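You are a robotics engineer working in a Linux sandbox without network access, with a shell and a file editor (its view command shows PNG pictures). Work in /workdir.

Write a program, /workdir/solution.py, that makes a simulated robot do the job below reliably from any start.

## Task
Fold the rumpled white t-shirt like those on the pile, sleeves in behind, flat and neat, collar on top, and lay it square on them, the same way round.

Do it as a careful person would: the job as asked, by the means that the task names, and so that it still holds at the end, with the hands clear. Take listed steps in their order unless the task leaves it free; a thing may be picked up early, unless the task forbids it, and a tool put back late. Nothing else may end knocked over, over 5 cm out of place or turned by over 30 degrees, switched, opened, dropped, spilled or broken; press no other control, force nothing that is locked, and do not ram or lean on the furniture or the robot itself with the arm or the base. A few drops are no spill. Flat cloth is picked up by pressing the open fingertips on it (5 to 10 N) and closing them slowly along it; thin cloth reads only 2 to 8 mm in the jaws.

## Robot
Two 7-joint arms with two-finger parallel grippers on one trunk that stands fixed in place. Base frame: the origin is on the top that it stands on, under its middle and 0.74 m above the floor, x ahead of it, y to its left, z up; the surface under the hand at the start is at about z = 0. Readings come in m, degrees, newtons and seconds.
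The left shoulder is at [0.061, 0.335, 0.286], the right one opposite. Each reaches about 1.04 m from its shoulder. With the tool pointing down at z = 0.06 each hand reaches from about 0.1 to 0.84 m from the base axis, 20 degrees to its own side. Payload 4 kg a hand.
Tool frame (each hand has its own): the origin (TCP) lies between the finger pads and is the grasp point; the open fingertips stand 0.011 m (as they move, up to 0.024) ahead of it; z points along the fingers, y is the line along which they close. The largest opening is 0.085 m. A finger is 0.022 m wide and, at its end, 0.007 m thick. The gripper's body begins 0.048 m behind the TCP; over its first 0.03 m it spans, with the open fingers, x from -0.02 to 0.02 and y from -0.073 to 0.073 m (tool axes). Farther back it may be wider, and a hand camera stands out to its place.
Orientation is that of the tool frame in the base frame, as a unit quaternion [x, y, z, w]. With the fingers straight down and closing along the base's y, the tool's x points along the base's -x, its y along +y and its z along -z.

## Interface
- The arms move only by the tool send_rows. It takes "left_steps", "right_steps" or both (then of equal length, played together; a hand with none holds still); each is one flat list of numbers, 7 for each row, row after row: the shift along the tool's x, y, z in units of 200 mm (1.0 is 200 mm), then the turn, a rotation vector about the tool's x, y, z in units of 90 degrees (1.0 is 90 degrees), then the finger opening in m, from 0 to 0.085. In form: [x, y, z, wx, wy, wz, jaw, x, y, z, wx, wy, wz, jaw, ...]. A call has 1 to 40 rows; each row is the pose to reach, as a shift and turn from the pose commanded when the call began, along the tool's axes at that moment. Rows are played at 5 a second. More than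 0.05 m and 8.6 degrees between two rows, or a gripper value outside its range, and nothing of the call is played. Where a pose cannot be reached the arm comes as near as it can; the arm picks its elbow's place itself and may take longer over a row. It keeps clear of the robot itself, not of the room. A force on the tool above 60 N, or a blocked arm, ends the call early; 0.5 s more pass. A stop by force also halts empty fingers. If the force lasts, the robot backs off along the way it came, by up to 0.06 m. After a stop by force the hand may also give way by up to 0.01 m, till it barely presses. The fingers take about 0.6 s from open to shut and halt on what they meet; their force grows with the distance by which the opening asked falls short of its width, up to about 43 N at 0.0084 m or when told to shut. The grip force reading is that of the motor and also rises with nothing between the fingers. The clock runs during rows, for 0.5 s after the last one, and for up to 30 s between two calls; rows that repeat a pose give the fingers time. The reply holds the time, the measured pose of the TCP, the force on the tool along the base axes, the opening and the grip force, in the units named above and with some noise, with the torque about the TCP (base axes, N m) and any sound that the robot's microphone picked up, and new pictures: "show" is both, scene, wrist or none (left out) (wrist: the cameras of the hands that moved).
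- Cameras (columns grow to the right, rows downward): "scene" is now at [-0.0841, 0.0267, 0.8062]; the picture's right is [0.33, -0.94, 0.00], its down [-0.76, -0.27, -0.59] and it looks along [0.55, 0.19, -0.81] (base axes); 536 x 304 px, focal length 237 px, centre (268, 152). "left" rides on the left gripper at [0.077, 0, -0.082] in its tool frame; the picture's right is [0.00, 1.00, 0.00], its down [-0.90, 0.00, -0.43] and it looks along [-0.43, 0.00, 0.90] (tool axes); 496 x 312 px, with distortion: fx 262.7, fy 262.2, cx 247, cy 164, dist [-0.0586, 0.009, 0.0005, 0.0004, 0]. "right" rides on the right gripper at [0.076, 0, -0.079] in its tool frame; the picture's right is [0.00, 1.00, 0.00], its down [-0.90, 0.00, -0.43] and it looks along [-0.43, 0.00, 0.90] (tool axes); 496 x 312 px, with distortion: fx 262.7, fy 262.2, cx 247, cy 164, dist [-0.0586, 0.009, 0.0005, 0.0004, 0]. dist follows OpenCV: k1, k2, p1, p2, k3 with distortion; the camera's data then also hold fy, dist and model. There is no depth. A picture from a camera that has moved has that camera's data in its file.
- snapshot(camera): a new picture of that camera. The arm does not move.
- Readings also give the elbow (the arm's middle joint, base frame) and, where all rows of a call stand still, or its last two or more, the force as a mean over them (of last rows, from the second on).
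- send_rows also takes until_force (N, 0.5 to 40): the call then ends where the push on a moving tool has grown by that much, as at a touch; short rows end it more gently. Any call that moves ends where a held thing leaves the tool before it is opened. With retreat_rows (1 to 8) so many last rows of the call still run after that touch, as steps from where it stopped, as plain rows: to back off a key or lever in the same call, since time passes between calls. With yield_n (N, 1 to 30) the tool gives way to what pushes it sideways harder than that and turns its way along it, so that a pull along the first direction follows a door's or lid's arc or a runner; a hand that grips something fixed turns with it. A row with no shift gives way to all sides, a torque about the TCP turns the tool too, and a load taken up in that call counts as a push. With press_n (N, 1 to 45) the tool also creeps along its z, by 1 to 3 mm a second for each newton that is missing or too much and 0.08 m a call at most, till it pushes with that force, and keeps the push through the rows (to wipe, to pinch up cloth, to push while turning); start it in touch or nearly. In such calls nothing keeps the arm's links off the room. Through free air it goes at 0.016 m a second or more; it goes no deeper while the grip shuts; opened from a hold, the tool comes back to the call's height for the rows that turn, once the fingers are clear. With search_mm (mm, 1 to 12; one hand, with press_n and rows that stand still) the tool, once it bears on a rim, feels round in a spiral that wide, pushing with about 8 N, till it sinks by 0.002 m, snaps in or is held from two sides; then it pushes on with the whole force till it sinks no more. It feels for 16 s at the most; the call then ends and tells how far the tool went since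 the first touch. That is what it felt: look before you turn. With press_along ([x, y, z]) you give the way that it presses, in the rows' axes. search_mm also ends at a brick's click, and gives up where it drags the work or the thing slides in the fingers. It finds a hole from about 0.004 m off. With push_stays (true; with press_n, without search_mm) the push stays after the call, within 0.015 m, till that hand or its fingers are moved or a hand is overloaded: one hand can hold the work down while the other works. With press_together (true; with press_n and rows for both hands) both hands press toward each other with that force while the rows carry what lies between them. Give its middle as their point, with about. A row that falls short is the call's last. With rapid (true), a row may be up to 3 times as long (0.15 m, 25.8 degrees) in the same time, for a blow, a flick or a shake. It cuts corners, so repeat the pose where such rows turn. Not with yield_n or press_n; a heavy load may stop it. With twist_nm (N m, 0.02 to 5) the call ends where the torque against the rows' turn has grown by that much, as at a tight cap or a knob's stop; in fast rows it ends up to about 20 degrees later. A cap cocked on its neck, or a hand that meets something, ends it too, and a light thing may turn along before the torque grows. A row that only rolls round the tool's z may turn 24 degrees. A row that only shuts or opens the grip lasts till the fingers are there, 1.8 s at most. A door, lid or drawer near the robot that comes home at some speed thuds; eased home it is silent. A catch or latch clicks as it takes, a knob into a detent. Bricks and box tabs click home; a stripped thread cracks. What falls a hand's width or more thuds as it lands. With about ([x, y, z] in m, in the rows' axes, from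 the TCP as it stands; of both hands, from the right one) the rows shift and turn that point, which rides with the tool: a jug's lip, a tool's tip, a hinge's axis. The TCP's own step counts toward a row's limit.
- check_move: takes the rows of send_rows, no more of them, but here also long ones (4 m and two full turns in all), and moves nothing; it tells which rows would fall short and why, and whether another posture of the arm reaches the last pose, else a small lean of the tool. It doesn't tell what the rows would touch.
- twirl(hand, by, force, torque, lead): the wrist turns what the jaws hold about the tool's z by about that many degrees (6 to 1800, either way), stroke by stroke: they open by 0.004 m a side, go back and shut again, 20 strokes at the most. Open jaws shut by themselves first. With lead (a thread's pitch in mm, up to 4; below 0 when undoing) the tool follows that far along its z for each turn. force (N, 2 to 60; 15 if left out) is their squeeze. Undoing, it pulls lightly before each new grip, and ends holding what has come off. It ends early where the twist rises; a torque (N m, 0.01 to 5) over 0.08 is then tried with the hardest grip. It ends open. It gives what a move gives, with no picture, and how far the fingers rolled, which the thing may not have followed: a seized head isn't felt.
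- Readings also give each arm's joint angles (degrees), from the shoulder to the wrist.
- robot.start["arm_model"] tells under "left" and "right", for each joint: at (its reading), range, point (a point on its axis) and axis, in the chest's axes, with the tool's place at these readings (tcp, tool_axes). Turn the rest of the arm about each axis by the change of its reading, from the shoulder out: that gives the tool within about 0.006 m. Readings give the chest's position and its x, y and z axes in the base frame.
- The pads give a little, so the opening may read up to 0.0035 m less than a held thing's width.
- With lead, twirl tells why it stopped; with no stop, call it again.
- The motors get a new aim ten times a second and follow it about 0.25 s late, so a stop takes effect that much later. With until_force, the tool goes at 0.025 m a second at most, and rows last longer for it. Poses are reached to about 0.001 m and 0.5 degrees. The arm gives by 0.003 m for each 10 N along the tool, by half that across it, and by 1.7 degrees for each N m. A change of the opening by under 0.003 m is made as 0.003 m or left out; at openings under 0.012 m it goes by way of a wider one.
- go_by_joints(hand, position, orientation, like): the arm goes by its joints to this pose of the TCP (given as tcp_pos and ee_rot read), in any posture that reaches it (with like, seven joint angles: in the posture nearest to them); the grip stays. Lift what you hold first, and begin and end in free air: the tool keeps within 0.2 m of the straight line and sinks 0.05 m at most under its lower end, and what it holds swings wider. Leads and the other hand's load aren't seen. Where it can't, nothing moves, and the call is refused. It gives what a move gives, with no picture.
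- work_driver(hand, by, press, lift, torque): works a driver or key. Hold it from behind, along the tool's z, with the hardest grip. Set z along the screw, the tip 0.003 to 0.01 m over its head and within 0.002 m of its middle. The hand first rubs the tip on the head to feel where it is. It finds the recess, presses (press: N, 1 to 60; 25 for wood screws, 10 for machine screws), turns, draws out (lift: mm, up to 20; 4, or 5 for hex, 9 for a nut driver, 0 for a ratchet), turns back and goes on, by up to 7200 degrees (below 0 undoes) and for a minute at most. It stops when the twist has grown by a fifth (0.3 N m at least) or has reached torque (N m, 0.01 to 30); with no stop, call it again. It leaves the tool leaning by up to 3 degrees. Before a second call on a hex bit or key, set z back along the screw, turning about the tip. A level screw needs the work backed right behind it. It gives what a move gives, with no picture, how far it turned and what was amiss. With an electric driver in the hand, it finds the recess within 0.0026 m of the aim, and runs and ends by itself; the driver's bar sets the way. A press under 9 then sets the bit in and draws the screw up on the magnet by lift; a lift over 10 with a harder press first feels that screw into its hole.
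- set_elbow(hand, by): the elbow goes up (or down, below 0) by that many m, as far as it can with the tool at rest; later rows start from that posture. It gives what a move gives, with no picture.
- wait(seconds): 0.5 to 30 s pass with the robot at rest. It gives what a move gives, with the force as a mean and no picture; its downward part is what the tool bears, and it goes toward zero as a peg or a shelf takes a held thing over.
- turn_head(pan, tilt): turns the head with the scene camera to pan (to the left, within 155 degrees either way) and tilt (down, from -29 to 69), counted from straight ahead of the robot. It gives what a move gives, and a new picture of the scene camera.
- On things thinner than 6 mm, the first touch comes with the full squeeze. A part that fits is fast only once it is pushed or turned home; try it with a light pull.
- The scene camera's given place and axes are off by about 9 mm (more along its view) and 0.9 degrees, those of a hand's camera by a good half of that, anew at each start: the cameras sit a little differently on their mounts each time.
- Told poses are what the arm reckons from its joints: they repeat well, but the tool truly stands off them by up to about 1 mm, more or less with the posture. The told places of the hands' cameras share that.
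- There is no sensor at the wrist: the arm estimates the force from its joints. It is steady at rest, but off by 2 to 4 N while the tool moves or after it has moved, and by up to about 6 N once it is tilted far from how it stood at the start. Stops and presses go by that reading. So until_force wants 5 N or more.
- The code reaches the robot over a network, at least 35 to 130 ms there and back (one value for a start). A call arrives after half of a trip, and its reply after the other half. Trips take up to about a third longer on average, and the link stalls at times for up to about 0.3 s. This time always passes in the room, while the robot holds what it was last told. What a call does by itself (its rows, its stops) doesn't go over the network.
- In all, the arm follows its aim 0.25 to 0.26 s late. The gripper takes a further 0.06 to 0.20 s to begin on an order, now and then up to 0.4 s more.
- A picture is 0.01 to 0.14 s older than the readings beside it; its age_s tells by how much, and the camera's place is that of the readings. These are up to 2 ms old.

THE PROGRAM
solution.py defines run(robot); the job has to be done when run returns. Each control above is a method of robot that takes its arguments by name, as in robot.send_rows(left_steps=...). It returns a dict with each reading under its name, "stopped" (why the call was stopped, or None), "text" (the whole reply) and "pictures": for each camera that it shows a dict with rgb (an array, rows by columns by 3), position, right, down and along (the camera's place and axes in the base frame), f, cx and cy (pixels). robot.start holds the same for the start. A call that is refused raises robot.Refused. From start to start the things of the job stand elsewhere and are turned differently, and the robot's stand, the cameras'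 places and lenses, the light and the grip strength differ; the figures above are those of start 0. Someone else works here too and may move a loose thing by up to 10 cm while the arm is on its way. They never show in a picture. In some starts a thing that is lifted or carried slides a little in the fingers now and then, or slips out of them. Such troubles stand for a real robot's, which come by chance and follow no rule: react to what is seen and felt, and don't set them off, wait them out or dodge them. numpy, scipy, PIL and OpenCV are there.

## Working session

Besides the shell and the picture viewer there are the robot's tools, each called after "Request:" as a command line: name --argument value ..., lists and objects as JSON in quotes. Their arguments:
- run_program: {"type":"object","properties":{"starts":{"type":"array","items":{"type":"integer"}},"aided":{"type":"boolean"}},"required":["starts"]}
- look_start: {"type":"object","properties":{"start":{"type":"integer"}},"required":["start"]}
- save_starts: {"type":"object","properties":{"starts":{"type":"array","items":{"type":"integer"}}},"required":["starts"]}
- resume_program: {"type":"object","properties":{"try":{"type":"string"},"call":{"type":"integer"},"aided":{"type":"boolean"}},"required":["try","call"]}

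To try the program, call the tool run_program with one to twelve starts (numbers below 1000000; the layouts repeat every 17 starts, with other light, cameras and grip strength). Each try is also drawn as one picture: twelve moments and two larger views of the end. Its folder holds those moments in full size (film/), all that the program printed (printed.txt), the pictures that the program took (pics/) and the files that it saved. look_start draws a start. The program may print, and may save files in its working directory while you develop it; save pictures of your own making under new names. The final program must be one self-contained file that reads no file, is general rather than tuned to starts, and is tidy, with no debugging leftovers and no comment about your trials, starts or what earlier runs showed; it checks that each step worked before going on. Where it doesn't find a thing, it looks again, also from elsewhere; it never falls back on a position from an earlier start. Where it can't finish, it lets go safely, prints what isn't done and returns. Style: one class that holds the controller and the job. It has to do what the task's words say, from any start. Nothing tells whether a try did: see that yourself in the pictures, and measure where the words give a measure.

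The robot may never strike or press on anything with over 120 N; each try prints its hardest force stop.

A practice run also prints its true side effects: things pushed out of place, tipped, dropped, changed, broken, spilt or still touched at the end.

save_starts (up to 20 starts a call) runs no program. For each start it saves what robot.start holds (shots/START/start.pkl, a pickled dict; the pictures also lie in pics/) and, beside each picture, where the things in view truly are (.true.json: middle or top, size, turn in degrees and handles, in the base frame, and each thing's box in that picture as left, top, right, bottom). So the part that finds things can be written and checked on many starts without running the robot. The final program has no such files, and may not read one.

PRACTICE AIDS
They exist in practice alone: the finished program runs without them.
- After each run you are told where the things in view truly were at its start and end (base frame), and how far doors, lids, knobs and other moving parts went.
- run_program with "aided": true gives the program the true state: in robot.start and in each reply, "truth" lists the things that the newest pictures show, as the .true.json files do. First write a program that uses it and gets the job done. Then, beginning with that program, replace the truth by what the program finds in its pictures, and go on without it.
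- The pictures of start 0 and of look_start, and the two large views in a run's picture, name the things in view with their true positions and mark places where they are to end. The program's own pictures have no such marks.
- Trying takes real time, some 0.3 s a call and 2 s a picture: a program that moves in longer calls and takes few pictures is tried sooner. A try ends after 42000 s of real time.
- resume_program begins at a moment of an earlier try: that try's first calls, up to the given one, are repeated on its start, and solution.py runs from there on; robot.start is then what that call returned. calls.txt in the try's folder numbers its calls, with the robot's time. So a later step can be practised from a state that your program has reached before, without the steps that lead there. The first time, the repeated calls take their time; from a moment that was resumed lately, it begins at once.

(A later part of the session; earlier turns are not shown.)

```bash
cd /workdir && sed -n 1,200p job.py
```

```text
"""Spreads out a rumpled t-shirt, folds it and lays it on the pile of folded ones.

Places on the table are complex numbers x + iy in the base frame, directions are
complex numbers of length 1. A hand's pose is [x, y, z, yaw, lean x, lean y, jaw]:
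the tool points down with its x at azimuth yaw, then its fingers tip along lean.
On the shirt, the real part runs from the hem to the collar, the imaginary part across.
"""
import re
from contextlib import contextmanager, suppress
from itertools import product
from types import SimpleNamespace

import cv2
import numpy as np
from scipy import ndimage, optimize
from scipy.sparse.csgraph import dijkstra
from scipy.spatial.transform import Rotation

HANDS = ("left", "right")
OTHER = {"left": "right", "right": "left"}
BASE = {"left": 0.06 + 0.33j, "right": 0.06 - 0.33j}
SHOULDER_Z, UPPER_ARM, FOREARM, HAND = 0.286, 0.421, 0.314, 0.31
# Balls that stand for an arm: place between shoulder (0), elbow, wrist and TCP (3), shift along the tool's x, radius.
BALLS = np.array([[0.25, 0, 0.06], [0.5, 0, 0.052], [0.75, 0, 0.05], [1, 0, 0.06], [1.25, 0, 0.055], [1.5, 0, 0.048],
                  [1.75, 0, 0.045], [2, 0, 0.055], [2.25, 0, 0.045], [2.47, 0.02, 0.052], [2.68, 0.075, 0.033],
                  [2.8, 0, 0.048], [3, 0, 0.022]], "f4")
RADII = BALLS[:, 2]
MAST = -0.15
STAND = np.array([[0.015, 0, 0.09, 0.045], [-0.05, 0, 0.14, 0.07], [-0.12, 0, 0.14, 0.06], [-0.1, 0, 0.8, 0.115]]
                 + [[MAST, 0, z, 0.05] for z in np.arange(0.24, 0.75, 0.08)]
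                 + [[b.real, b.imag, z, r] for b in BASE.values()
                    for z, r in ((0.04, 0.05), (0.12, 0.05), (0.2, 0.06), (0.286, 0.09))], "f4")
EASY_RANGE = np.radians([[-150, -15, -130, 38, -150, -103, -150], [150, 100, 130, 133, 150, 103, 150]])
RANGE_SCALE = np.radians([8, 12, 12, 4.5, 8, 4.5, 8])
LOW_LEANS = np.radians([0, 10, -10, 21, -21, 32, -32])      # about the closing line, near the table
FINE_LEANS = np.radians([0, 6, -6, 12, -12, 18, -18])       # where many layers have to be pinched evenly
HIGH_LEANS = np.radians([0, 16, 32, 46, 60, -14, -28])      # away from the arm's base, in the air
PUSH_LEANS = np.radians([[0, 6, -6, 12, -12, 20, 28], [24, 26, 28, 30, 33, 36, 40]])    # toward the pile: bare, loaded
FINGER = 0.024          # how far the shut fingertips stand ahead of the TCP
BITE = 0.032            # how far from the cloth's edge the inner finger lands
SIDE_BITE, DEEP_BITE = 0.028, 0.038
OPENING = 0.03          # of the fingers, as they come down on one or two layers of cloth
LAG = 0.015             # how far cloth that is drawn down stays behind the hands
SWEEP = 0.03            # how far the opened fingers brush on over an edge that they have laid down
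# In a fold the edge turns over only if the outer finger has landed clear of it.
SIDEWAYS, LENGTHWAYS = {"sweep": 0.02, "opening": 0.038}, {"sweep": 0.045, "opening": 0.056}
HOVER = 0.125
DRAGS = np.array([0, 0.05, 0.1, 0.15])      # how far the strip may be drawn along before it is folded in half
PUSH = 0.2              # the longest push on the pile between two looks at it
EASY_SPOT = 0.42 + 0j   # where both hands reach well
ROUNDS = 5              # how often the job is begun at the most
FEASIBLE = 12.0         # highest cost of a movement that is still tried

HALF_PATTERN = np.array([0.157j, 0.255 + 0.157j, 0.24 + 0.185j, 0.305 + 0.245j,
                         0.387 + 0.128j, 0.425 + 0.058j, 0.41 + 0.025j])
PATTERN = np.concatenate([HALF_PATTERN, HALF_PATTERN[::-1].conj()])
NECK = np.array([0.41 + 0.025j, 0.425 + 0.058j, 0.411 + 0.07j, 0.387 + 0.128j])
HALF_WIDTH, LENGTH, MIDDLE = 0.157, 0.425, 0.22
# Corners to hold the shirt by: where one lies, the way into the cloth there and how far the shirt then hangs down.
HOLDS = {"shoulders": (0.389 + 0.125j, -1, 0.389 - BITE), "hem": (0.135j, 1, LENGTH - BITE)}
ARC = np.radians([0, 45, 90, 135, 180])
NOTHING = np.zeros(0, complex)
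RIM = np.array([1 + 1j, 1j, -1 + 1j, -1, -1 - 1j, -1j, 1 - 1j, 1]) / 2
CELL = 0.0025
WHITE = -0.42 - 0.07j   # the tint of white cloth against that of the table


def unit(v):
    return v / np.maximum(np.abs(v), 1e-9)


def dot(a, b):
    return (a * np.conj(b)).real


def vector(at, z):
    return np.stack(np.broadcast_arrays(np.real(at), np.imag(at), z), -1)


def place(v):
    return v[..., 0] + 1j * v[..., 1]


def pose(at, z, yaw, lean=0j, jaw=0.0):
    return np.stack(np.broadcast_arrays(np.real(at), np.imag(at), z, yaw, np.real(lean), np.imag(lean), jaw), -1)


def changed(p, shift=0j, z=None, jaw=None):
    return pose(place(p) + shift, p[2] if z is None else z, p[3], place(p[4:]), p[6] if jaw is None else jaw)


def tool_axes(p):
    """The tool's x and z axes at a pose."""
    lean, flat = place(p[..., 4:]), np.exp(1j * p[..., 3])
    angle, way = np.abs(lean), unit(lean)
    along = dot(flat, way)
    return (vector(flat + along * way * (np.cos(angle) - 1), along * np.sin(angle)),
            vector(way * np.sin(angle), -np.cos(angle)))


def rotation(p):
    x, z = tool_axes(p)
    return Rotation.from_matrix(np.stack([x, np.cross(z, x), z], -1))


def between(keys, parts):
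    """Cuts each stretch between key poses into equal parts."""
    steps = keys[..., :-1, None, :] + np.arange(parts)[:, None] / parts * np.diff(keys, axis=-2)[..., None, :]
    return np.concatenate([steps.reshape(*keys.shape[:-2], -1, keys.shape[-1]), keys[..., -1:, :]], -2)


def combinations(*choices):
    """Every combination of the choices, as one flat array for each."""
    return [part.ravel() for part in np.meshgrid(*choices)]


def over(value, limit, scale):
    """A cost that grows with the square of what goes beyond a limit."""
    return (np.maximum(value - limit, 0) / scale) ** 2


def box_distance(at, box):
    local = (at - box.centre) / box.way
    a, b = np.abs(local.real) - box.length / 2, np.abs(local.imag) - box.width / 2
    return np.hypot(np.maximum(a, 0), np.maximum(b, 0)) + np.minimum(np.maximum(a, b), 0)


def rim_of(box):
    """Corners and middles of the sides of a box, in its own frame."""
    return RIM.real * box.length + 1j * RIM.imag * box.width


def grid(centre, half, cell=CELL):
    steps = np.arange(-half, half, cell)
    return centre + steps[:, None] + 1j * steps


def sample(image, cells, at, order=1):
    """The values of a top view at any places."""
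    index = (np.asarray(at) - cells[0, 0]) / (cells[1, 0] - cells[0, 0]).real
    values = ndimage.map_coordinates(image.astype("f4", copy=False), [index.real.ravel(), index.imag.ravel()],
                                     order=order, mode="nearest")
    return values.reshape(index.shape)


def grown(mask, cells):
    disc = cv2.getStructuringElement(cv2.MORPH_ELLIPSE, (2 * abs(cells) + 1,) * 2)
    return (cv2.dilate if cells > 0 else cv2.erode)(mask.astype("u1"), disc) > 0


def groove_depth(shade):
    """How much darker than its two sides each cell is."""
    return cv2.morphologyEx(shade, cv2.MORPH_BLACKHAT, cv2.getStructuringElement(cv2.MORPH_ELLIPSE, (9, 9)))


def border(mask):
    """Row and column of each cell round a blob, in their order."""
    contours = cv2.findContours(mask.astype("u1"), cv2.RETR_EXTERNAL, cv2.CHAIN_APPROX_NONE)[0]
    return tuple(max(contours, key=len)[:, 0, ::-1].T)


class Mishap(Exception):
    """A step did not work; the shirt has to be looked at again."""


class NoWay(Mishap):
    """The arms cannot get to their postures from where they are."""


class Misshapen(Exception):
    """The shirt has lost its shape and has to be spread out anew."""


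class Stuck(Exception):
    """The job cannot go on."""


class ShirtFolder:
    def __init__(self, robot):
        self.robot, self.now = robot, robot.start
        self.jaw, self.trail = {hand: 0.085 for hand in HANDS}, {}
        self.edges, self.pile, self.view, self.last_seen = [], None, None, None
        self.home, self.loaded, self.camera_shifts = None, False, {}
        self.load_shift, self.load_turn, self.misses = 0, 1, 0
        self.random, self.doubt, self.round = np.random.default_rng(0), 0.0, 0
        self.barred, self.shunned = {hand: np.zeros((0, 3)) for hand in HANDS}, NOTHING
        self.senses = {hand: np.sign(self.chain(hand, np.zeros(7))[1].sum(-1)) for hand in HANDS}
        self.pattern_cells = grid(MIDDLE, 0.6)
        inside = np.zeros(self.pattern_cells.shape, "u1")
        corners = (PATTERN - self.pattern_cells[0, 0]) / CELL
        cv2.fillPoly(inside, [np.round(16 * np.c_[corners.imag, corners.real]).astype("i4")], 1, shift=4)
        self.pattern_field = (CELL * (ndimage.distance_transform_edt(1 - inside)
                                      - ndimage.distance_transform_edt(inside) + inside)).astype("f4")
        self.creases = self.list_creases()
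        self.folding_places = self.pushes = None

    # ---------------------------------------------------------------- the arms

    def joints(self, hand):
        return np.radians(self.now[hand + "_joint angles"])
```

```bash
cd /workdir && sed -n 300,610p job.py
```

```text
        gaps = gaps.reshape(*gaps.shape[:-2], one.shape[-3], len(RADII), -1) - RADII[:, None]
        gaps = gaps.min(-2)
        return over(0.04, gaps.reshape(*gaps.shape[:-1], -1, len(RADII)).min(-1), 0.013)

    # ------------------------------------------------------------------ moving

    def rows_through(self, ways, step, turn=7.5):
        """Cuts the ways through key poses into rows, as many for each hand."""
        keys = np.array([[self.pose_of(hand, way[0][3]), *way] for hand, way in ways.items()])
        rows = []
        for a, b in zip(keys.swapaxes(0, 1)[:-1], keys.swapaxes(0, 1)[1:]):
            change = b - a
            angle = np.degrees(np.linalg.norm(change[:, 3:6], axis=1) + 0.3 * np.abs(change[:, 3]) * np.minimum(
                np.linalg.norm(change[:, 4:6], axis=1), 0.5))
            count = int(np.ceil(max(1, np.linalg.norm(change[:, :3], axis=1).max() / step, angle.max() / turn)))
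            rows += [a + change * (i + 1) / count for i in range(count)]
        return dict(zip(ways, np.array(rows).swapaxes(0, 1)))

    def steps_for(self, rows):
        steps = {}
        for hand, poses in rows.items():
            start = self.pose_of(hand)
            back = rotation(start).inv()
            turns = np.r_[[np.zeros(3)], (back * rotation(poses)).as_rotvec()]
            for before, turn in zip(turns, turns[1:]):
                if np.linalg.norm(turn - before) > np.pi:
                    turn *= 1 - 2 * np.pi / np.linalg.norm(turn)
            steps[hand + "_steps"] = np.c_[back.apply(poses[:, :3] - start[:3]) / 0.2, turns[1:] / (np.pi / 2),
                                           poses[:, 6]].round(5).ravel().tolist()
        return steps

    def in_reach(self, ways):
        """Asks the robot whether the hands can go through their key poses; bars the postures that they cannot take."""
        rows = self.rows_through(ways, 0.08, 20)
        try:
            text = self.robot.check_move(**self.steps_for(rows))["text"]
        except self.robot.Refused:
            return True
        for hand, row in re.findall(r"(left|right) hand would fall short: row (\d+)", text):
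            self.bar(hand, self.follow(hand, self.joints(hand), rows[hand][:int(row)])[-1])
        return "fall short" not in text

    def rows_at_once(self, hand, poses):
        """How many rows an arm may play in one call: few near a wall, where the drift of its elbow has to be watched."""
        q = self.joints(hand)
        body = self.strain(hand, np.r_[[q], self.follow(hand, q, poses)])[1]
        gaps, moved = self.wall_gap(body), np.cumsum(np.linalg.norm(np.diff(body, axis=0), axis=-1).max(1))
        near = gaps[1:] - np.clip(0.08 * (moved - 0.1), 0, 0.04) < min(0.02, gaps[0] - 0.002)
        turned = (rotation(self.pose_of(hand)).inv() * rotation(poses)).magnitude() > 2.9
        return min(40, int(np.argmax(np.append(near | turned, True))))

    def move(self, ways, show=None, step=0.044):
        """Takes the hands through their key poses together."""
        rows = self.rows_through(ways, step)
        while True:
            count = min(self.rows_at_once(hand, poses) for hand, poses in rows.items())
            if not count:
                raise Mishap("an arm would come too near a wall")
            last = all(count == len(poses) for poses in rows.values())
            part = {hand: poses[:count] for hand, poses in rows.items()}
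            try:
                self.now = self.robot.send_rows(**self.steps_for(part), **({"show": show} if show and last else {}))
            except self.robot.Refused as refusal:
                raise Mishap(f"a move was refused: {refusal}")
            astray = {hand: np.linalg.norm(self.pose_of(hand)[:3] - poses[-1, :3]) for hand, poses in part.items()}
            if self.now["stopped"] or max(astray.values()) > 0.012:
                for hand in part:
                    width = self.now[hand + "_grip_width"]
                    self.jaw[hand] = min(width, 0.085) if width > 0.02 else 0.0
                    if not self.now["stopped"] and astray[hand] > 0.012:
                        self.bar(hand, self.joints(hand))
                raise Mishap(f"a move ended early: {self.now['stopped'] or 'out of reach'}")
            self.jaw.update({hand: poses[-1, 6] for hand, poses in part.items()})
            if last:
                return
            rows = {hand: poses[count:] for hand, poses in rows.items()}

    def rests(self, hand, step):
        """Postures with the hand up in the air, all round an arm's base."""
        out = np.exp(1j * np.radians(np.arange(-105, 106, step)))[:, None]
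        poses = pose(BASE[hand] + out * np.array([0.29, 0.36, 0.5]), np.array([0.18, 0.3, 0.3]), np.angle(out))
        return self.posture(hand, poses[np.abs(place(poses)) > 0.085])

    def route(self, goals):
        """The moves, of one arm at a time and straight in its joints, that lead clear to the goal postures."""
        stops, costs, bodies, share = {}, {}, {}, np.linspace(0, 1, 11)[:, None]
        for hand in HANDS:
            q = stops[hand] = np.array([self.joints(hand), goals.get(hand, self.joints(hand)), *self.rests(hand, 30)])
            change = q[None, :, None] - q[:, None, None]
            cost, bodies[hand] = self.strain(hand, q[:, None, None] + share * change)
            tcp = bodies[hand][..., -1, :]
            ends = tcp[:, :, [0, -1]]
            cost += over(np.linalg.norm(tcp - np.c_[1 - share, share] @ ends, axis=-1), 0.15, 0.02)
            cost += over(np.maximum(ends[..., 2].min(-1, keepdims=True) - 0.035, HOVER - 0.02), tcp[..., 2], 0.006)
            if self.loaded:
                cost += over(self.pile.top + 0.11, tcp[..., 2], 0.01) * (box_distance(place(tcp), self.pile) < 0.08)
            cost += 0.05 + np.abs(change).max(-1) / 8 + self.doubt * self.random.random(cost.shape) ** 4
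            gaps = self.wall_gap(bodies[hand])
            cost[gaps.min(-1) < np.minimum(0.025, gaps[..., 0] - 0.002)] = np.inf
            costs[hand] = cost
        n = len(q)
        graph, each = np.zeros((n, n, n, n)), np.arange(n)
        for hand, edges in zip(HANDS, (graph, graph.transpose(1, 0, 3, 2))):
            clash = self.clash(bodies[hand], bodies[OTHER[hand]][each, each, 0])
            weights = (costs[hand][..., None] + clash).sum(2)
            weights[clash.max(2) > np.maximum(clash[:, :, [0, -1]].max(2) + 1, 7)] = 0
            weights[np.abs(stops[hand] - stops[hand][:, None]).max(-1) < 0.03] = 1e-3
            edges[:, each, :, each] = weights.transpose(2, 0, 1)
        after = dijkstra(graph.reshape(n * n, -1).T, indices=n + 1, return_predecessors=True)[1]
        node, moves = 0, []
        while node != n + 1:
            if after[node] < 0:
                raise NoWay("the arms have no clear way there")
            moves += [(hand, stops[hand][b]) for hand, a, b in zip(HANDS, divmod(node, n), divmod(after[node], n))
                      if np.abs(stops[hand][b] - stops[hand][a]).max() >= 0.03]
            node = after[node]
        return moves

    def travel(self, goals):
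        """Takes empty hands through the air to postures."""
        low = {hand: [changed(self.pose_of(hand), z=HOVER)] for hand in HANDS if self.pose_of(hand)[2] < HOVER - 0.02}
        if low:
            self.move(low)
        for hand, q in self.route(goals):
            points, _, tool = self.chain(hand, q)
            try:
                self.now = self.robot.go_by_joints(hand=hand, position=points[7].tolist(), like=np.degrees(q).tolist(),
                                                   orientation=Rotation.from_matrix(tool).as_quat().tolist())
            except self.robot.Refused as refusal:
                self.bar(hand, q)
                raise Mishap(f"the {hand} hand cannot get there: {refusal}")
            if self.now["stopped"]:
                raise Mishap(f"the {hand} hand was held up: {self.now['stopped']}")

    def parking(self, hand, other_postures, target):
        """A posture that keeps an arm out of the other's way and off a place, and its cost."""
        q = np.array([self.joints(hand), *self.rests(hand, 10)])
        cost, body = self.strain(hand, q)
        cost += self.clash(body, self.strain(OTHER[hand], other_postures)[1]).max(1) * 3
        cost += over(0.34, np.abs(place(body[:, 7:]) - target).min(1), 0.1) + over(0.2, body[:, -1, 2], 0.05)
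        cost += np.abs(q - q[0])[:, :4].max(1) + over(0, body[:, -1, 0], 0.1)
        cost += 50 * (self.wall_gap(self.strain(hand, np.linspace(q[0], q, 7))[1]).min(0) < -0.03)
        cost += self.doubt * self.random.random(len(cost))
        return q[cost.argmin()], cost.min()

    # ---------------------------------------------------------------- planning

    def room(self, at, with_pile=True):
        """How far a place on the table is from its edges and from what stands on it."""
        gaps = [distance - dot(at, normal) for normal, distance, _ in self.edges]
        gaps += [np.abs(at - base) - 0.05 for base in BASE.values()]
        gaps += [np.abs(at) - 0.045, np.abs(at - np.clip(np.real(at), -0.16, 0)) - 0.03]
        if self.pile and with_pile:
            gaps.append(box_distance(at, self.pile))
        return np.min(gaps, axis=0)

    def easiest_poses(self, at, z, across, hands, leans, tip=0.0):
        """Which way round and how leaning the tools stand best at the key poses; also the cost of that."""
        costs, bodies, poses, n = [], [], [], leans.shape[-1]
        for i, hand in enumerate(hands):
            here, height = at[:, i, :, None, None], z[:, i, :, None, None]
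            out = unit(here - BASE[hand])
            yaw = np.unwrap(np.angle(across[:, i]))[..., None, None] + np.array([[np.pi / 2], [-np.pi / 2]])
            twist = yaw - np.angle(out)
            yaw = yaw - 2 * np.pi * np.round((twist.max(1) + twist.min(1))[:, None] / (4 * np.pi))
            lean = np.where(height < 0.19, 1j * across[:, i, :, None, None] * leans, out * HIGH_LEANS)
            options = pose(here - tip * unit(lean) * np.sin(np.abs(lean)), height, yaw, lean).reshape(*at.shape[::2], 2 * n, 7)
            cost, body = self.strain(hand, self.posture(hand, options), options)
            costs.append(cost + self.awkwardness(options) + 0.02 * np.repeat(yaw - np.angle(out), n, 2)[..., 0] ** 2)
            bodies.append(body)
            poses.append(options.reshape(*at.shape[::2], 2, n, 7))
        count, keys = costs[0].shape[:2]
        if len(hands) == 1:
            total = costs[0].reshape(count, keys, 2, n)
        else:
            total = costs[0][..., None] + costs[1][..., None, :] + self.clash(*bodies)
            total = total.reshape(count, keys, 2, n, 2, n).swapaxes(3, 4).reshape(count, keys, 4, n * n)
        least = total.min(-1)
        summed = 0.7 * least.max(1) + 0.3 * least.mean(1)
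        each, key, flips = np.arange(count)[:, None], np.arange(keys), summed.argmin(1)[:, None]
        leans = total[each, key, flips].argmin(-1)
        choices = [(flips, leans)] if len(hands) == 1 else [(flips // 2, leans // n), (flips % 2, leans % n)]
        return summed.min(1), np.stack([p[each, key, flip, lean] for p, (flip, lean) in zip(poses, choices)], 1)

    @staticmethod
    def awkwardness(p):
        """The cost of a lean, which matters most close to the table."""
        return (np.abs(place(p[..., 4:])) / np.interp(p[..., 2], [0.05, 0.06, 0.1, 0.12], [0.33, 0.55, 0.55, 1.2])) ** 2

    def rehearse(self, poses, hands, parts):
        """The cost of going through key poses from the best of three elbow places, and the postures to start from."""
        costs, bodies, starts = [], [], []
        for hand, keys in zip(hands, poses.swapaxes(0, 1)):
            landing = np.where(np.arange(7) == 2, keys[:, 1:2], keys[:, :1])
            way = np.concatenate([keys[:, [0, 0]], between(np.concatenate([keys[:, :1], landing], 1), parts),
                                  between(keys[:, 1:], parts)], 1)[:, None]
            swivels = np.array([[0], [0.6], [-0.6]]) * [-0.6, 0, 1, 0, -0.3, 0, 0] * self.senses[hand]
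            q = self.follow(hand, self.posture(hand, keys[:, :1]) + swivels, way)[:, :, 2:]
            cost, body = self.strain(hand, q, way[:, :, 2:])
            cost += over(0.0, q[..., 1] * self.senses[hand][1], 0.25)
            if len(hands) == 1:
                cost += over(0.28, np.abs(place(way[:, :, 2:]) - BASE[OTHER[hand]]), 0.07)
            costs.append((cost + self.awkwardness(keys).max(1)[:, None, None] + [[0], [0.2], [0.2]]).swapaxes(1, 2))
            bodies.append(body.swapaxes(1, 2))
            starts.append(q[:, :, 0])
        total = costs[0]
        if len(hands) == 2:
            total = (costs[0][..., None] + costs[1][..., None, :] + self.clash(*bodies)).reshape(*total.shape[:2], 9)
        summed = 0.7 * total.max(1) + 0.3 * total.mean(1)
        choices = np.unravel_index(summed.argmin(1), (3,) * len(hands))
        return summed.min(1), np.stack([q[np.arange(len(q)), i] for q, i in zip(starts, choices)], 1)

    def plan(self, at, z, across, sweep=SWEEP, leans=LOW_LEANS, hover=HOVER, tip=FINGER, opening=OPENING):
        """Cost, hands, tool poses and first postures for ways of one or two pinches.

        at, z and across (the line along which the fingers close) are indexed by candidate, pinch and key pose.
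        The poses begin with one above where the open fingers land; they end with the sweep and one above that.
        """
        at, z, across = (np.pad(part, ((0, 0), (0, 0), (1, 2)), "edge") for part in np.broadcast_arrays(at, z, across))
        at[..., 0] -= opening / 2 * across[..., 0] * (tip > 0)
        at[..., -2:] += (sweep * unit(at[..., -3] - at[..., -4]))[..., None]
        z[..., [0, -2, -1]] = np.maximum(z[..., [0, -2, -1]] + [0, 0.01, 0], [hover, 0, hover])
        count, pinches = at.shape[:2]
        plan = SimpleNamespace(cost=np.full(count, 1e3), hands=np.zeros((count, pinches), object), inward=across[..., 0],
                               poses=np.zeros((*at.shape, 7)), postures=np.zeros((count, pinches, 7)))
        for hands, first in product((HANDS[:pinches], HANDS[::-1][:pinches]), range(0, count, 64)):
            reach = np.abs(at[first:first + 64] - np.array([[BASE[hand]] for hand in hands])).max((1, 2))
            some = first + np.flatnonzero(reach < 0.95)
            if len(some):
                cost, poses = self.easiest_poses(at[some], z[some], across[some], hands, leans, tip)
                hopeful = cost < np.minimum(plan.cost[some], 3 * FEASIBLE)
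                some, poses = some[hopeful], poses[hopeful]
            if len(some):
                cost, postures = self.rehearse(poses, hands, 4)
                better = cost < plan.cost[some]
                for name, found in (("cost", cost), ("poses", poses), ("postures", postures)):
                    vars(plan)[name][some[better]] = found[better]
                plan.hands[some[better]] = hands
        z[..., 0] = z[..., 1]
        plan.risk = self.risk_to_pile(at, z, across, opening) * (tip > 0)
        plan.cost = np.minimum(plan.cost + plan.risk, 1e3)
        return plan

    def risk_to_pile(self, at, z, across, opening):
        """The cost of the fingers coming near the pile below its top; at the first key pose they stand so far open."""
        spans = np.r_[opening, np.full(at.shape[-1] - 1, OPENING)][:, None] / 2 - 0.004
        gaps = box_distance(at[..., None] + across[..., None] * spans * [-1, 0, 1], self.pile).min(-1)
        return (over(0.022, gaps, 0.003) * (z < FINGER + self.pile.top - 0.004)).max((1, 2))

    def choose(self, plan, extra=0.0):
        """The best of a plan's candidates, after a finer rehearsal of the likeliest; after mishaps the choice varies."""
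        extra, rehearsed = extra + self.random.normal(0, self.doubt, len(plan.cost)), []
        while True:
            total = plan.cost + extra + 1e2 * (plan.cost > FEASIBLE)
            best = total.argmin() if len(rehearsed) < 24 else rehearsed[total[rehearsed].argmin()]
            if best in rehearsed or plan.cost[best] >= 1e3:
                return SimpleNamespace(index=best, total=total[best], **{name: part[best] for name, part in vars(plan).items()})
            (cost,), (plan.postures[best],) = self.rehearse(plan.poses[[best]], plan.hands[best], 12)
            plan.cost[best] = cost + plan.risk[best]
            rehearsed.append(best)

    def crowding(self, origin, way, points, margin=0.03):
        """The cost of cloth with these points lying at each of the given places."""
        room = self.room(origin[:, None] + way[:, None] * points)
        return over(margin, room, 0.02).max(1) + 0.1 * over(margin, room, 0.02).sum(1)

    def placements(self, points, handled, count, margin=0.03):
        """Roomy places and turns for cloth whose handled points are to be in reach."""
        spots = grid(0.3, 0.6, 0.015).ravel()
        spots = spots[(self.room(spots) > 0.06) & (spots.real > 0)]
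        found = []
        for way in np.exp(1j * np.radians(np.arange(0, 360, 7.5))):
            origin = spots - way * points.mean()
            reach = np.abs((origin[:, None] + way * handled)[..., None] - np.array(list(BASE.values())))
            awkward = over(reach, 0.58, 0.06) + over(0.3, reach, 0.07)
            found.append((origin, np.full(len(origin), way), awkward.min(-1).max(-1) + 0.3 * awkward.mean((-1, -2))))
        origin, way, awkward = (np.array(part) for part in zip(*found))
        crowding = np.array([self.crowding(*row, points, margin) for row in zip(origin, way)])
        picks = []
        for turn, cost in enumerate(crowding + awkward):
            for _ in range(count):
                best = cost.argmin()
                if cost[best] < (crowding + awkward).min() + 20:
                    picks.append((turn, best))
                cost = cost + 2.0 * np.exp(-(np.abs(origin[turn] - origin[turn, best]) / 0.04) ** 2)
                cost[best] = np.inf
        picks = tuple(np.array(picks).T)
        return origin[picks], way[picks], crowding[picks]

    # ------------------------------------------------------------------ seeing

    def hiders(self, camera):
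        """Balls that stand for the parts of the robot that a camera may see."""
        balls = [STAND[STAND[:, 2] < 0.6] + [0, 0, 0, 0.008]]
        for hand in HANDS:
            p = self.pose_of(hand)
            x, z = tool_axes(p)
            joints = [vector(BASE[hand], SHOULDER_Z), np.array(self.now[hand + "_elbow"]), p[:3] - HAND * z]
            links = [np.linspace(a, b, 10) for a, b in zip(joints, joints[1:])]
            if hand == camera:
                y, width = np.cross(z, x), self.now[hand + "_grip_width"]
                balls += [[[*(p[:3] + side * y * (width / 2 + out) + ahead * z), radius]] for side in (1, -1)
                          for ahead, out, radius in ((0.012, 0.004, 0.017), (-0.005, 0.007, 0.019),
                                                     (-0.022, 0.012, 0.022), (-0.04, 0.018, 0.026))]
            else:
                links += [np.linspace(joints[2], p[:3] - 0.03 * z, 8), [p[:3] + 0.06 * x - 0.1 * z]]
            balls += [np.c_[link, np.full(len(link), 0.068)] for link in links]
        return np.concatenate(balls)

    def picture(self, camera):
        """The newest picture of a camera, with the camera's place corrected."""
```

```bash
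cd /workdir && sed -n 1010,1400p job.py
```

```text
    @staticmethod
    def edge_near(view, at, inward, limit=0.05):
        """Where a line toward the cloth meets its edge near a place; None if it does not."""
        line = at + inward * np.arange(-limit, limit + 0.02, 0.001)
        covered = sample(view.mask, view.cells, line[:, None] + inward * 1j * np.array([-0.006, 0, 0.006])).mean(1) > 0.5
        starts = np.flatnonzero(~covered[:-21] & covered[1:-20] & covered[20:-1])
        return line[min(starts, key=lambda i: abs(line[i] - at))] if len(starts) else None

    def pairs_to_hold(self, view, fit):
        """Shoulders or hem corners that lie free, and which way their front will face when lifted."""
        normal, offset = np.exp(1j * fit.rest[0]), fit.rest[1]
        pairs = []
        for name, (spot, sense, _) in HOLDS.items():
            spots = np.array([spot, np.conj(spot)])
            bites = spots + sense * BITE
            beyond, opposite = dot(bites - MIDDLE, normal) - offset, self.mirrored(bites, normal, offset)
            covered = (self.pattern_distance(opposite) < 0) & (np.abs(opposite.imag) < HALF_WIDTH) & (np.abs(beyond) > 0.04)
            if covered.any() or (beyond.min() < -0.015 and beyond.max() > 0.015):
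                continue
            lies = (lambda at: self.mirrored(at, normal, offset)) if beyond.sum() > 0 else (lambda at: at)
            inward = fit.way * unit(lies(bites[0]) - lies(spots[0]))
            edges = [self.edge_near(view, fit.origin + fit.way * lies(s), inward) for s in spots]
            if None in edges:
                continue
            local = lies((view.cells[view.ink & grown(view.mask, -2)] - fit.origin) / fit.way)
            chest = (local.real > 0.17) & (local.real < (0.36 if name == "shoulders" else 0.25))
            face_up = chest.sum() * CELL ** 2 > 1.2e-4
            pairs.append(SimpleNamespace(name=name, held=np.array(edges) + BITE * inward, inward=inward,
                                         front=inward if face_up else -inward))
        return pairs

    def grips_on_outline(self, view):
        """Places on the outline to pinch, their inward directions, and their merit: cuffs are best, then the hem."""
        ring = ndimage.gaussian_filter1d(view.ring.real, 2, mode="wrap") + 1j * ndimage.gaussian_filter1d(
            view.ring.imag, 2, mode="wrap")
        inward = 1j * unit(np.roll(ring, -6) - np.roll(ring, 6))
        if sample(view.mask, view.cells, ring + 0.008 * inward).mean() < 0.5:
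            inward = -inward
        patch = ring[:, None, None] + inward[:, None, None] * (
            np.arange(0.002, 0.026, 0.001)[:, None] + 1j * np.linspace(-0.016, 0.016, 9))
        shade = sample(np.log(view.rgb.max(-1) + 4), view.cells, patch)
        line = np.minimum(shade[:, :-8], shade[:, 8:]) - shade[:, 4:-4]
        stitched = np.clip(np.percentile(line, 30, axis=2).max(1) / 0.08, 0, 1)
        stitched *= sample(view.ink, view.cells, patch).mean((1, 2)) < 0.05
        hem = np.clip(ndimage.uniform_filter1d(stitched, 111, mode="wrap") / 0.2 - 1, 0, 1)
        disc = grid(0, 0.045, 0.006).ravel()
        bulk = sample(view.mask, view.cells, ring[:, None] + disc[np.abs(disc) < 0.045]).mean(1)
        firm = sample(view.mask, view.cells, patch[:, -8:]).mean((1, 2)) > 0.9
        merit = np.where(view.plain & firm, stitched - 0.6 * hem + 2 * (0.5 - bulk), -9)
        peaks = np.flatnonzero(merit == ndimage.maximum_filter1d(merit, 15, mode="wrap"))
        best = peaks[np.argsort(-merit[peaks])[:8]]
        return ring[best], inward[best], merit[best]

    # ---------------------------------------------------------------- handling

    def holds(self, hand):
        return self.jaw[hand] == 0 and self.now[hand + "_grip_width"] > 0.0008

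    def still_there(self, hand):
        """Whether the newest picture of a hand shows the cloth below it where it was seen before."""
        below, eye = place(self.pose_of(hand)), self.picture(hand)["position"]
        cells = grid(below, 0.2)
        sights = cells + (cells - place(eye)) * np.linspace(0, self.view.z, 5)[:, None, None] / (eye[2] - self.view.z)
        cloth, seen = (sample(mask, self.view.cells, sights, 0) > 0 for mask in (self.view.mask, self.view.seen))
        bare, cloth, seen = ~grown(cloth.any(0), 5), cloth[0], seen.all(0)
        view = self.top_view(hand, cells, self.view.z, self.view.with_pile, bare)
        known = view.seen & seen & (np.abs(cells - below) < 0.09)
        wrong = known & np.where(view.cloth, bare, grown(cloth, -5))
        return (view.seen & bare).sum() < 30 or wrong.sum() <= 0.08 * known.sum()

    @staticmethod
    def pinching(p, inward, width, gap):
        """The pose at which the fingertips, that far apart, stand gap over the table with the inner one at p."""
        x, z = tool_axes(p)
        ahead = np.interp(width, [0, 0.03, 0.05, 0.065, 0.085], [FINGER, 0.0232, 0.0205, 0.0175, 0.011])
        rise = abs(np.cross(z, x)[2])
        return changed(p, -inward * width / 2, 0.009 * abs(x[2]) + (width / 2 + 0.005) * rise - ahead * z[2] + gap, width)

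    def approach(self, choice, opening):
        """Brings the open fingers over their places, parks an idle arm and makes sure that the work can be done."""
        if choice.cost > FEASIBLE:
            raise Mishap("the arms cannot do that there")
        goals, hovers = {}, {}
        for hand, poses, q in zip(choice.hands, choice.poses, choice.postures):
            goals[hand], hovers[hand] = q, [changed(poses[0], jaw=opening)]
            if len(choice.hands) == 1:
                passed = self.follow(hand, q, between(poses, 5))
                goals[OTHER[hand]] = self.parking(OTHER[hand], passed, place(poses[0]))[0]
        self.travel(goals)
        self.move(hovers, "wrist")
        if not all(self.still_there(hand) for hand in choice.hands):
            raise Mishap("the cloth has moved")
        if not self.in_reach(dict(zip(choice.hands, choice.poses[:, 1:]))):
            raise Mishap("the arms would fall short")

    def pinch(self, choice, gap, opening):
        """Presses the open fingertips on the cloth and closes the outer finger toward the inner one."""
        empty = {hand: (poses[1], inward) for hand, poses, inward in zip(choice.hands, choice.poses, choice.inward)}

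        def go(*stages):
            self.move({hand: [self.pinching(*spot, share * opening, gap + above) for share, above in stages]
                       for hand, spot in empty.items()})

        for _ in range(3):
            go((1, 0.02), (1, 0.005), (1, 0), *[(width / opening, 0) for width in np.arange(opening, 0.014, -0.0078)],
               *[(0, 0)] * 4)
            empty = {hand: (changed(p, 0.005 * inward), inward) for hand, (p, inward) in empty.items()
                     if not self.holds(hand)}
            if not empty:
                return
            go((0, 0.02), (1, 0.02))
            gap -= 0.001
        raise Mishap("the cloth was not caught")

    def handle(self, choice, gap=0.0005, opening=OPENING, parting=None, least=0.0):
        """Pinches the cloth, takes it along the chosen ways and brushes over its edge, or gently parts the fingers so far."""
        self.approach(choice, opening)
        self.pinch(choice, gap, opening)
        self.trail, ways = dict(zip(choice.hands, choice.poses[:, 1:-2])), {}
        if min(self.now[hand + "_grip_width"] for hand in choice.hands) < least:
            self.misses += 1
            raise Mishap("too few layers were caught")
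        for hand, poses in zip(choice.hands, choice.poses):
            end, swept, lifted = (changed(p, jaw=parting or OPENING) for p in poses[-3:])
            release = [changed(end, jaw=0.017), swept] if parting else [end, changed((end + swept) / 2, z=end[2] + 0.002)]
            ways[hand] = [*poses[2:-2], poses[-3], *release, swept, lifted]
        self.move(ways)
        self.trail, self.doubt = {}, 0.0

    @contextmanager
    def recovering(self):
        """After a mishap in the steps within, frees the hands for another try."""
        try:
            yield
        except Mishap as mishap:
            print("trying again:", mishap)
            self.let_go()

    def let_go(self):
        """Takes held cloth back the way it came, opens the hands and raises them."""
        trail, self.trail = self.trail, {}
        self.doubt = min(self.doubt + 0.7, 2.8)
        try:
            if any(self.holds(hand) for hand in trail):
                fine = {hand: between(poses, 8) for hand, poses in trail.items()}
                reached = sum(np.linalg.norm(poses[:, :3] - self.pose_of(hand)[:3], axis=1)
                              for hand, poses in fine.items()).argmin()
                self.move({hand: [changed(p, z=max(p[2], 0.05)) for p in poses[[reached, *range(reached // 8 * 8, -1, -8)]]]
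                           for hand, poses in fine.items()})
        except Mishap as mishap:
            print("letting go here:", mishap)
        for hand in HANDS:
            p = changed(self.pose_of(hand), jaw=max(self.jaw[hand], 0.05))
            try:
                self.move({hand: [p, changed(p, z=max(p[2], HOVER))]})
            except Mishap as mishap:
                print(f"the {hand} hand stays low:", mishap)

    @staticmethod
    def laying(held, inward, lifted, end, way, turn, drop, drag, stretch=0.0):
        """Ways on which two hands lift cloth that then hangs by drop, turn it and draw it down flat along way."""
        centre, low, high = held.mean(-1), FINGER + drop + 0.025, FINGER + drop + 0.05
        start, off = end - way * (drop + drag), (held - centre[..., None])[..., None]
        centres = np.stack(np.broadcast_arrays(centre, lifted, (lifted + start) / 2, start, end - 0.05 * way, end), 1)
        turns = np.exp(1j * np.angle(turn)[:, None] * np.array([0, 0.3, 0.65, 1, 1, 1]))[:, None]
        apart = off + unit(off) * stretch * np.array([0, 0.3, 0.5, 0.5, 0.5, 0.5])
        return (centres[:, None] + apart * turns,
                np.array([FINGER, high, high, low, 0.06, FINGER + 0.008]), np.asarray(inward)[..., None] * turns)

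    # ------------------------------------------------------------ spreading out

    def draw_out(self, view, grips, level=0.0):
        """Hangs the shirt up by one of the grips, which lie on that level, and draws it down in a line; returns its end."""
        edge, inward, merit = grips
        strip = (np.linspace(-0.05, 0.48, 12)[:, None] + 1j * np.array([-0.08, 0, 0.08])).ravel()
        tip, way, cost = self.placements(strip, np.array([0, 0.46]), 4)
        cost += self.plan(tip[:, None, None] + way[:, None, None] * np.array([[0.03], [0.44]]), FINGER,
                          way[:, None, None] * np.array([[1], [-1]])).cost
        lines = tip[:, None] + way[:, None] * np.array([-0.06, 0.2, 0.42, 0.46])
        heights = np.array([FINGER + level, 0.3, 0.56, 0.33, 0.08, FINGER + 0.008])
        dragging = self.plan(lines[:, None], heights[2:], way[:, None, None]).cost + np.abs(tip - view.centre)
        line, grip = combinations(np.argsort(cost + dragging)[:30], np.arange(len(edge)))
        held = edge[grip] + BITE * inward[grip]
        at = np.c_[held, (view.centre + 0.6 * held + 0.4 * lines[line, 0]) / 2, lines[line]]
        across = inward[grip, None] * np.exp(1j * np.angle(-way[line] / inward[grip])[:, None] * [0, 0.25, 0.55, 0.85, 1, 1])
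        choice = self.choose(self.plan(at[:, None], heights, across[:, None], hover=HOVER + level),
                             cost[line] - 6 * merit[grip] + over(0.03, self.room(edge[grip], not level), 0.01))
        best = line[choice.index]
        self.handle(choice, level + 0.0005)
        self.last_seen = tip[best] + 0.23 * way[best]
        return lines[best, -1] + 0.04 * way[best]

    @staticmethod
    def far_ends(view, near):
        """The two ends of a drawn-out shirt, the one near a place first, and the ways into the cloth there."""
        far = view.ring[np.abs(view.ring - near).argmax()]
        tips = np.array([view.ring[np.argmax(np.abs(view.ring - far) - 0.3 * np.abs(view.ring - near))], far])
        inward = np.array([unit(view.cells[view.mask & (np.abs(view.cells - tip) < 0.05)].mean() - tip) for tip in tips])
        return tips + 0.004 * inward, inward

    def spreading_places(self):
        """Places where a shirt held by two far ends can be laid so that its other corners come within reach."""
        points = (np.linspace(-0.32, 0.02, 7)[:, None] + 1j * np.linspace(-0.2, 0.2, 9)).ravel()
        origin, way, cost = self.placements(points, np.array([0.21j, -0.21j, -0.28 + 0.14j, -0.28 - 0.14j]), 5, 0.02)
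        for pair, inward in (([-0.27 + 0.135j, -0.27 - 0.135j], 1), ([-0.11 + 0.17j, -0.26 - 0.03j], 0.8 - 0.6j),
                             ([-0.11 - 0.17j, -0.26 + 0.03j], 0.8 + 0.6j)):
            at = origin[:, None, None] + way[:, None, None] * np.array(pair)[:, None]
            cost = cost + 0.5 * np.minimum(self.plan(at, FINGER, inward * way[:, None, None]).cost, 3 * FEASIBLE)
        at = origin[:, None, None] + way[:, None, None] * (np.array([[0.2j], [-0.2j]]) + [-0.36, 0])
        descent = self.plan(at, FINGER + np.array([0.315, 0.008]), 1j * way[:, None, None]).cost
        best = np.argsort(cost + descent + over(descent, 0.7 * FEASIBLE, 1))[:70]
        return origin[best], way[best], cost[best]

    def open_up(self, view, ends, inward):
        """Lifts the shirt by its two far ends and lays it out between the hands."""
        held = ends + BITE * inward
        line, places = unit(held[0] - held[1]), self.spreading_places()
        index, lifted = combinations(np.arange(len(places[0])), [held.mean(), (held.mean() + EASY_SPOT) / 2])
        origin, way, cost = (part[index] for part in places)
        turn = 1j * way / line * np.sign(dot(1j * way, line) + 1e-6)
        choice = self.choose(self.plan(*self.laying(held, inward, lifted, origin, way, turn, 0.29, 0.07)),
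                             cost + np.abs(origin - 0.3 * way - held.mean()) + 5 * np.abs(lifted - held.mean()))
        self.handle(choice)
        self.last_seen = origin[choice.index] - 0.14 * way[choice.index]

    def folding_cost(self, origin, way, drags=DRAGS[:3]):
        """How hard the hardest fold is for a shirt face down at each of the places, and how hard all that is left."""
        def cost_of(ways, keys, **manner):
            at, z, across = ways
            turn = way[:, None, None]
            return self.plan(origin[:, None, None] + turn * at[:, keys], z[:, keys], turn * across, **manner).cost

        line, options = self.pile.width / 2, []
        sides = [cost_of(self.side_fold(np.array([0.035 + HALF_WIDTH * 1j * side, 0.305 + 0.24j * side]), side, line),
                         [0, 2, -1], **SIDEWAYS) for side in (1, -1)]
        for drag in drags:
            ways = self.half_fold(LENGTH - 0.015 + np.array([1j, -1j]) * (line - 0.019), 0, drag)
            costs = np.array([*sides, cost_of(ways, [0, 1, 4, -1], leans=FINE_LEANS - 0.06j, **LENGTHWAYS)])
            some, stacking = costs.max(0) <= 1.5 * FEASIBLE, np.full(len(origin), 2 * FEASIBLE)
            if some.any():
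                stacking[some] = self.dragging_cost(origin[some], way[some], drag)
            hardest = np.maximum(costs.max(0), 0.75 * stacking)
            options.append((hardest, costs.sum(0) + stacking + over(hardest, 0.6 * FEASIBLE, 1.6)))
        return np.min(options, axis=0)

    def dragging_cost(self, origin, way, drag):
        """The cost of drawing strips at these places along and of getting them, folded in half, onto the pile."""
        origin, way = np.broadcast_arrays(origin + drag * way, way)
        ahead = box_distance(origin + way * (LENGTH + np.array([[-0.09j], [0], [0.09j]])), self.pile).min(0)
        centre = origin + way * (LENGTH / 4 - LAG)
        cost = self.stacking_cost(centre, -way) - self.places_for_pile()[1][0] + 20 * drag
        cost += (drag > 0) * (over(0.02, ahead, 0.008) + self.crowding(centre, way, rim_of(self.pile), 0.01))
        return np.minimum(cost, 2 * FEASIBLE)

    def shirt_points(self):
        points = grid(MIDDLE, 0.3, 0.05).ravel()
        return np.concatenate([points[self.pattern_distance(points) < 0], PATTERN, np.linspace(-0.14j, 0.14j, 6) - 0.015])

    def places_to_lay(self, name):
        """Good places to fold the shirt at, with lengths of drag, if it is laid there by the named corners."""
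        if self.folding_places is None:
            handled = np.array([0.03 + 0.12j, 0.03 - 0.12j, 0.3 + 0.2j, 0.3 - 0.2j, 0.38])
            origin, way, cost = self.placements(self.shirt_points(), handled, 8, 0.025)
            cost = cost + self.folding_cost(origin, way)[1]
            origin, way, cost = (part[np.argsort(cost)[:130]] for part in (origin, way, cost))
            astray = origin + 0.015 * way * np.exp(2j * np.pi / 3 * np.arange(3))[:, None]
            hardest = self.folding_cost(astray.ravel(), np.tile(way, 3))[0].reshape(3, -1)
            self.folding_places = origin, way, cost + np.clip(hardest - 0.6 * FEASIBLE, 0, FEASIBLE).mean(0)
        index, drag = combinations(np.arange(len(self.folding_places[0])), [0.065, 0.13])
        origin, way, cost = (part[index] for part in self.folding_places)
        cost = cost + 4 * (np.abs(origin + MIDDLE * way - self.shunned[:, None]) < 0.025).sum(0)
        spot, sense, drop = HOLDS[name]
        held = np.array([spot, np.conj(spot)]) + sense * (BITE - LAG)
        at = held[:, None] + sense * (drop + drag)[:, None, None] * np.array([1, 0])
        cost = cost + self.crowding(origin + way * at[:, :, 0].mean(1), way, np.array([-0.16j, 0, 0.16j]), 0.0) - 20 * drag
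        descent = self.plan(origin[:, None, None] + way[:, None, None] * at, FINGER + np.array([drop + 0.025, 0.008]),
                            way[:, None, None]).cost
        best = np.argsort(cost + descent)[:60]
        return origin[best], way[best], drag[best], cost[best]

    def plan_laying(self, view, pairs, wanted):
        """The best way to lift the shirt by a pair of corners and lay it face down where it can be folded."""
        options = []
        for pair in pairs:
            (spot, sense, drop), places = HOLDS[pair.name], self.places_to_lay(pair.name)
            above = (pair.held.mean() + 2 * view.centre) / 3
            index, lifted = combinations(np.arange(len(places[0])), [above, pair.held.mean(), (above + EASY_SPOT) / 2, EASY_SPOT])
            origin, way, drag, cost = (part[index] for part in places)
            line = unit(pair.held[0] - pair.held[1])
            front = 1j * line * np.sign(dot(pair.front, 1j * line))
            end = origin + way * (spot.real + sense * (BITE - LAG))
            plan = self.plan(*self.laying(pair.held, pair.inward, lifted, end, -sense * way, -sense * way / front,
                                          drop, drag, 0.008))
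            plan.middle, plan.drag = origin + MIDDLE * way, drag
            cost = cost + 8 * (pair.name != wanted) + 5 * np.abs(lifted - above) + np.abs(plan.middle - view.centre)
            options.append(SimpleNamespace(name=pair.name, **vars(self.choose(plan, cost))))
        return min(options, key=lambda option: option.total, default=None)

    def flaws(self, view, shirt):
        """How far a shirt is from lying flat on its face where it can be folded: 1 is just good, infinite will not do."""
        local = (view.cells - shirt.origin) / shirt.way
        body = (np.abs(local.imag) < HALF_WIDTH) & (np.abs(local.real - MIDDLE) < 0.25)
        body[body] = self.pattern_distance(local[body]) < -0.006
        judged = body & (view.seen | (self.room(view.cells) < -0.005))

        def bare(part, known=judged):
            return 1 - view.mask[known & part].mean() if (known & part).any() else 0.0

        inner = grown(view.mask, -5)
        if (bare(body) > 0.06 or shirt.match < 0.8 or bare(local.real > 0.36) > 0.3
                or (view.ink & inner).sum() * CELL ** 2 > 1.2e-4):
            return {"shape": np.inf}
        grooves = groove_depth(cv2.GaussianBlur(np.log(view.rgb[..., 2] + 4), (0, 0), 1.3)) > 0.06
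        middle = inner & (np.abs(local.imag) < 0.115) & (np.abs(local.real - 0.2) < 0.168)
        return {"pleats": grooves[middle].sum() * CELL ** 2 / 0.0016,
                "corners": max(bare((side * local.imag > 0.11) & (local.real < 0.06)) for side in (1, -1)) / 0.35,
                "ends": max(sum(bare((np.abs(local.imag - side * 0.06) < 0.04) & end) for end in (
                    local.real < 0.04, local.real > 0.375)) for side in (1, -1)) / 0.3,
                "sleeves": max(bare((np.abs(local.imag - side * 0.172) < 0.006) & (np.abs(local.real - 0.31) < 0.05),
                                    view.seen) for side in (1, -1)) / 0.62,
                "place": (self.folding_cost(np.array([shirt.origin]), np.array([shirt.way]), DRAGS)[0][0] / FEASIBLE) ** 2}

    def spread_out(self):
        """Works on the shirt till it lies flat on its face; returns its place."""
        drawn_end, draws, lays, held_by, aim = None, 0, 0, None, NOTHING
        for _ in range(36):
            with self.recovering():
                view = self.look()
                if drawn_end is None and self.pile_astray() > 0.04:
                    self.return_pile(view.cells[view.mask][::40])
                    view = self.look()
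                if drawn_end is not None and self.doubt < 2:
                    ends, inward = self.far_ends(view, drawn_end)
                    if abs(ends[0] - ends[1]) > 0.42 - 0.03 * draws:
                        self.open_up(view, ends, inward)
                        drawn_end = None
                    else:
                        drawn_end, draws = self.draw_out(view, (ends[1:], inward[1:], np.zeros(1))), draws + 1
                    continue
                shirt = self.flat_fit(view)
                flaws = self.flaws(view, shirt)
                if flaws.get("place", 0) > 1:
                    self.shunned = np.append(self.shunned, aim)
                worst, aim = max(flaws.values()), NOTHING
                good = worst < 1 + 0.35 * max(lays - 2, 0) + 0.2 * self.doubt
                if good and (held_by == "hem" or lays > 2 or self.doubt > 1):
                    return shirt
                fit = self.recognise(view)
                pairs = self.pairs_to_hold(view, fit) if fit.match > 0.8 and view.mask.sum() * CELL ** 2 > 0.06 else []
                choice = self.plan_laying(view, [pair for pair in pairs if pair.name == "hem" or not good],
                                          "shoulders" if held_by == "hem" else "hem")
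                if good and (not choice or choice.cost > 0.7 * FEASIBLE):
                    return shirt
                if choice and choice.cost <= FEASIBLE and self.doubt < 2 and (lays % 5 < 4 or worst < 3):
                    self.handle(choice)
                    self.last_seen = aim = choice.middle
                    held_by, lays = choice.name, lays + 1
                else:
                    drawn_end = self.draw_out(view, self.grips_on_outline(view))
                    draws, lays, held_by = 0, lays + (lays % 5 == 4), None
        raise Stuck("the shirt could not be spread out flat")

    # ----------------------------------------------------------------- folding

    @staticmethod
    def side_fold(edges, side, line, second=False):
        """Ways on the shirt that turn points of one side over the line at that distance from its middle."""
        sleeve = edges.real[:, None] > 0.2
        line = line + 0.001 + (0.008 if second else 0.003) * sleeve     # the bend of the yoke takes up cloth
        radius = np.maximum(side * edges.imag[:, None] - SIDE_BITE - line, 0.01)
        z = FINGER + (0.75 * radius + 0.008) * np.sin(ARC) + 0.013 * ARC / np.pi
        return edges.real[:, None] + 0.013 * sleeve * ARC / np.pi + 1j * side * (line + radius * np.cos(ARC)), z, -1j * side

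    @staticmethod
    def half_fold(edges, hem, drag):
        """Ways on the shirt that draw it along by the shoulders and then take them over to the middle of the hem."""
        held, off = edges[:, None] - DEEP_BITE, edges.imag - edges.imag.mean()
        radius = (hem - 0.004 + DEEP_BITE + 1j * (off + 0.004 * np.sign(off))[:, None] - held) / 2
        arc = np.r_[0, ARC]
        z = FINGER + 0.75 * np.abs(radius) * np.sin(arc) + 0.008 + 0.01 * arc / np.pi
        return np.c_[held, held + drag + radius * (1 - np.cos(arc))], np.c_[[FINGER, FINGER], z], -1

    def plan_fold(self, shirt, at, z, inward, **manner):
        """The best way to follow ways on the shirt, pinching square to the edge or askew."""
        twists = np.array(list(product((0, 0.35, -0.35), repeat=len(at))))[..., None]
        plan = self.plan(shirt.origin + shirt.way * at, z, shirt.way * inward * np.exp(1j * twists), **manner)
        return self.choose(plan, 4 * np.abs(twists).sum((1, 2)))

    def sticking_out(self, view, shirt, side, line):
        """The points of the hem and of the sleeve, toward its shoulder, that lie well beyond a fold line."""
```

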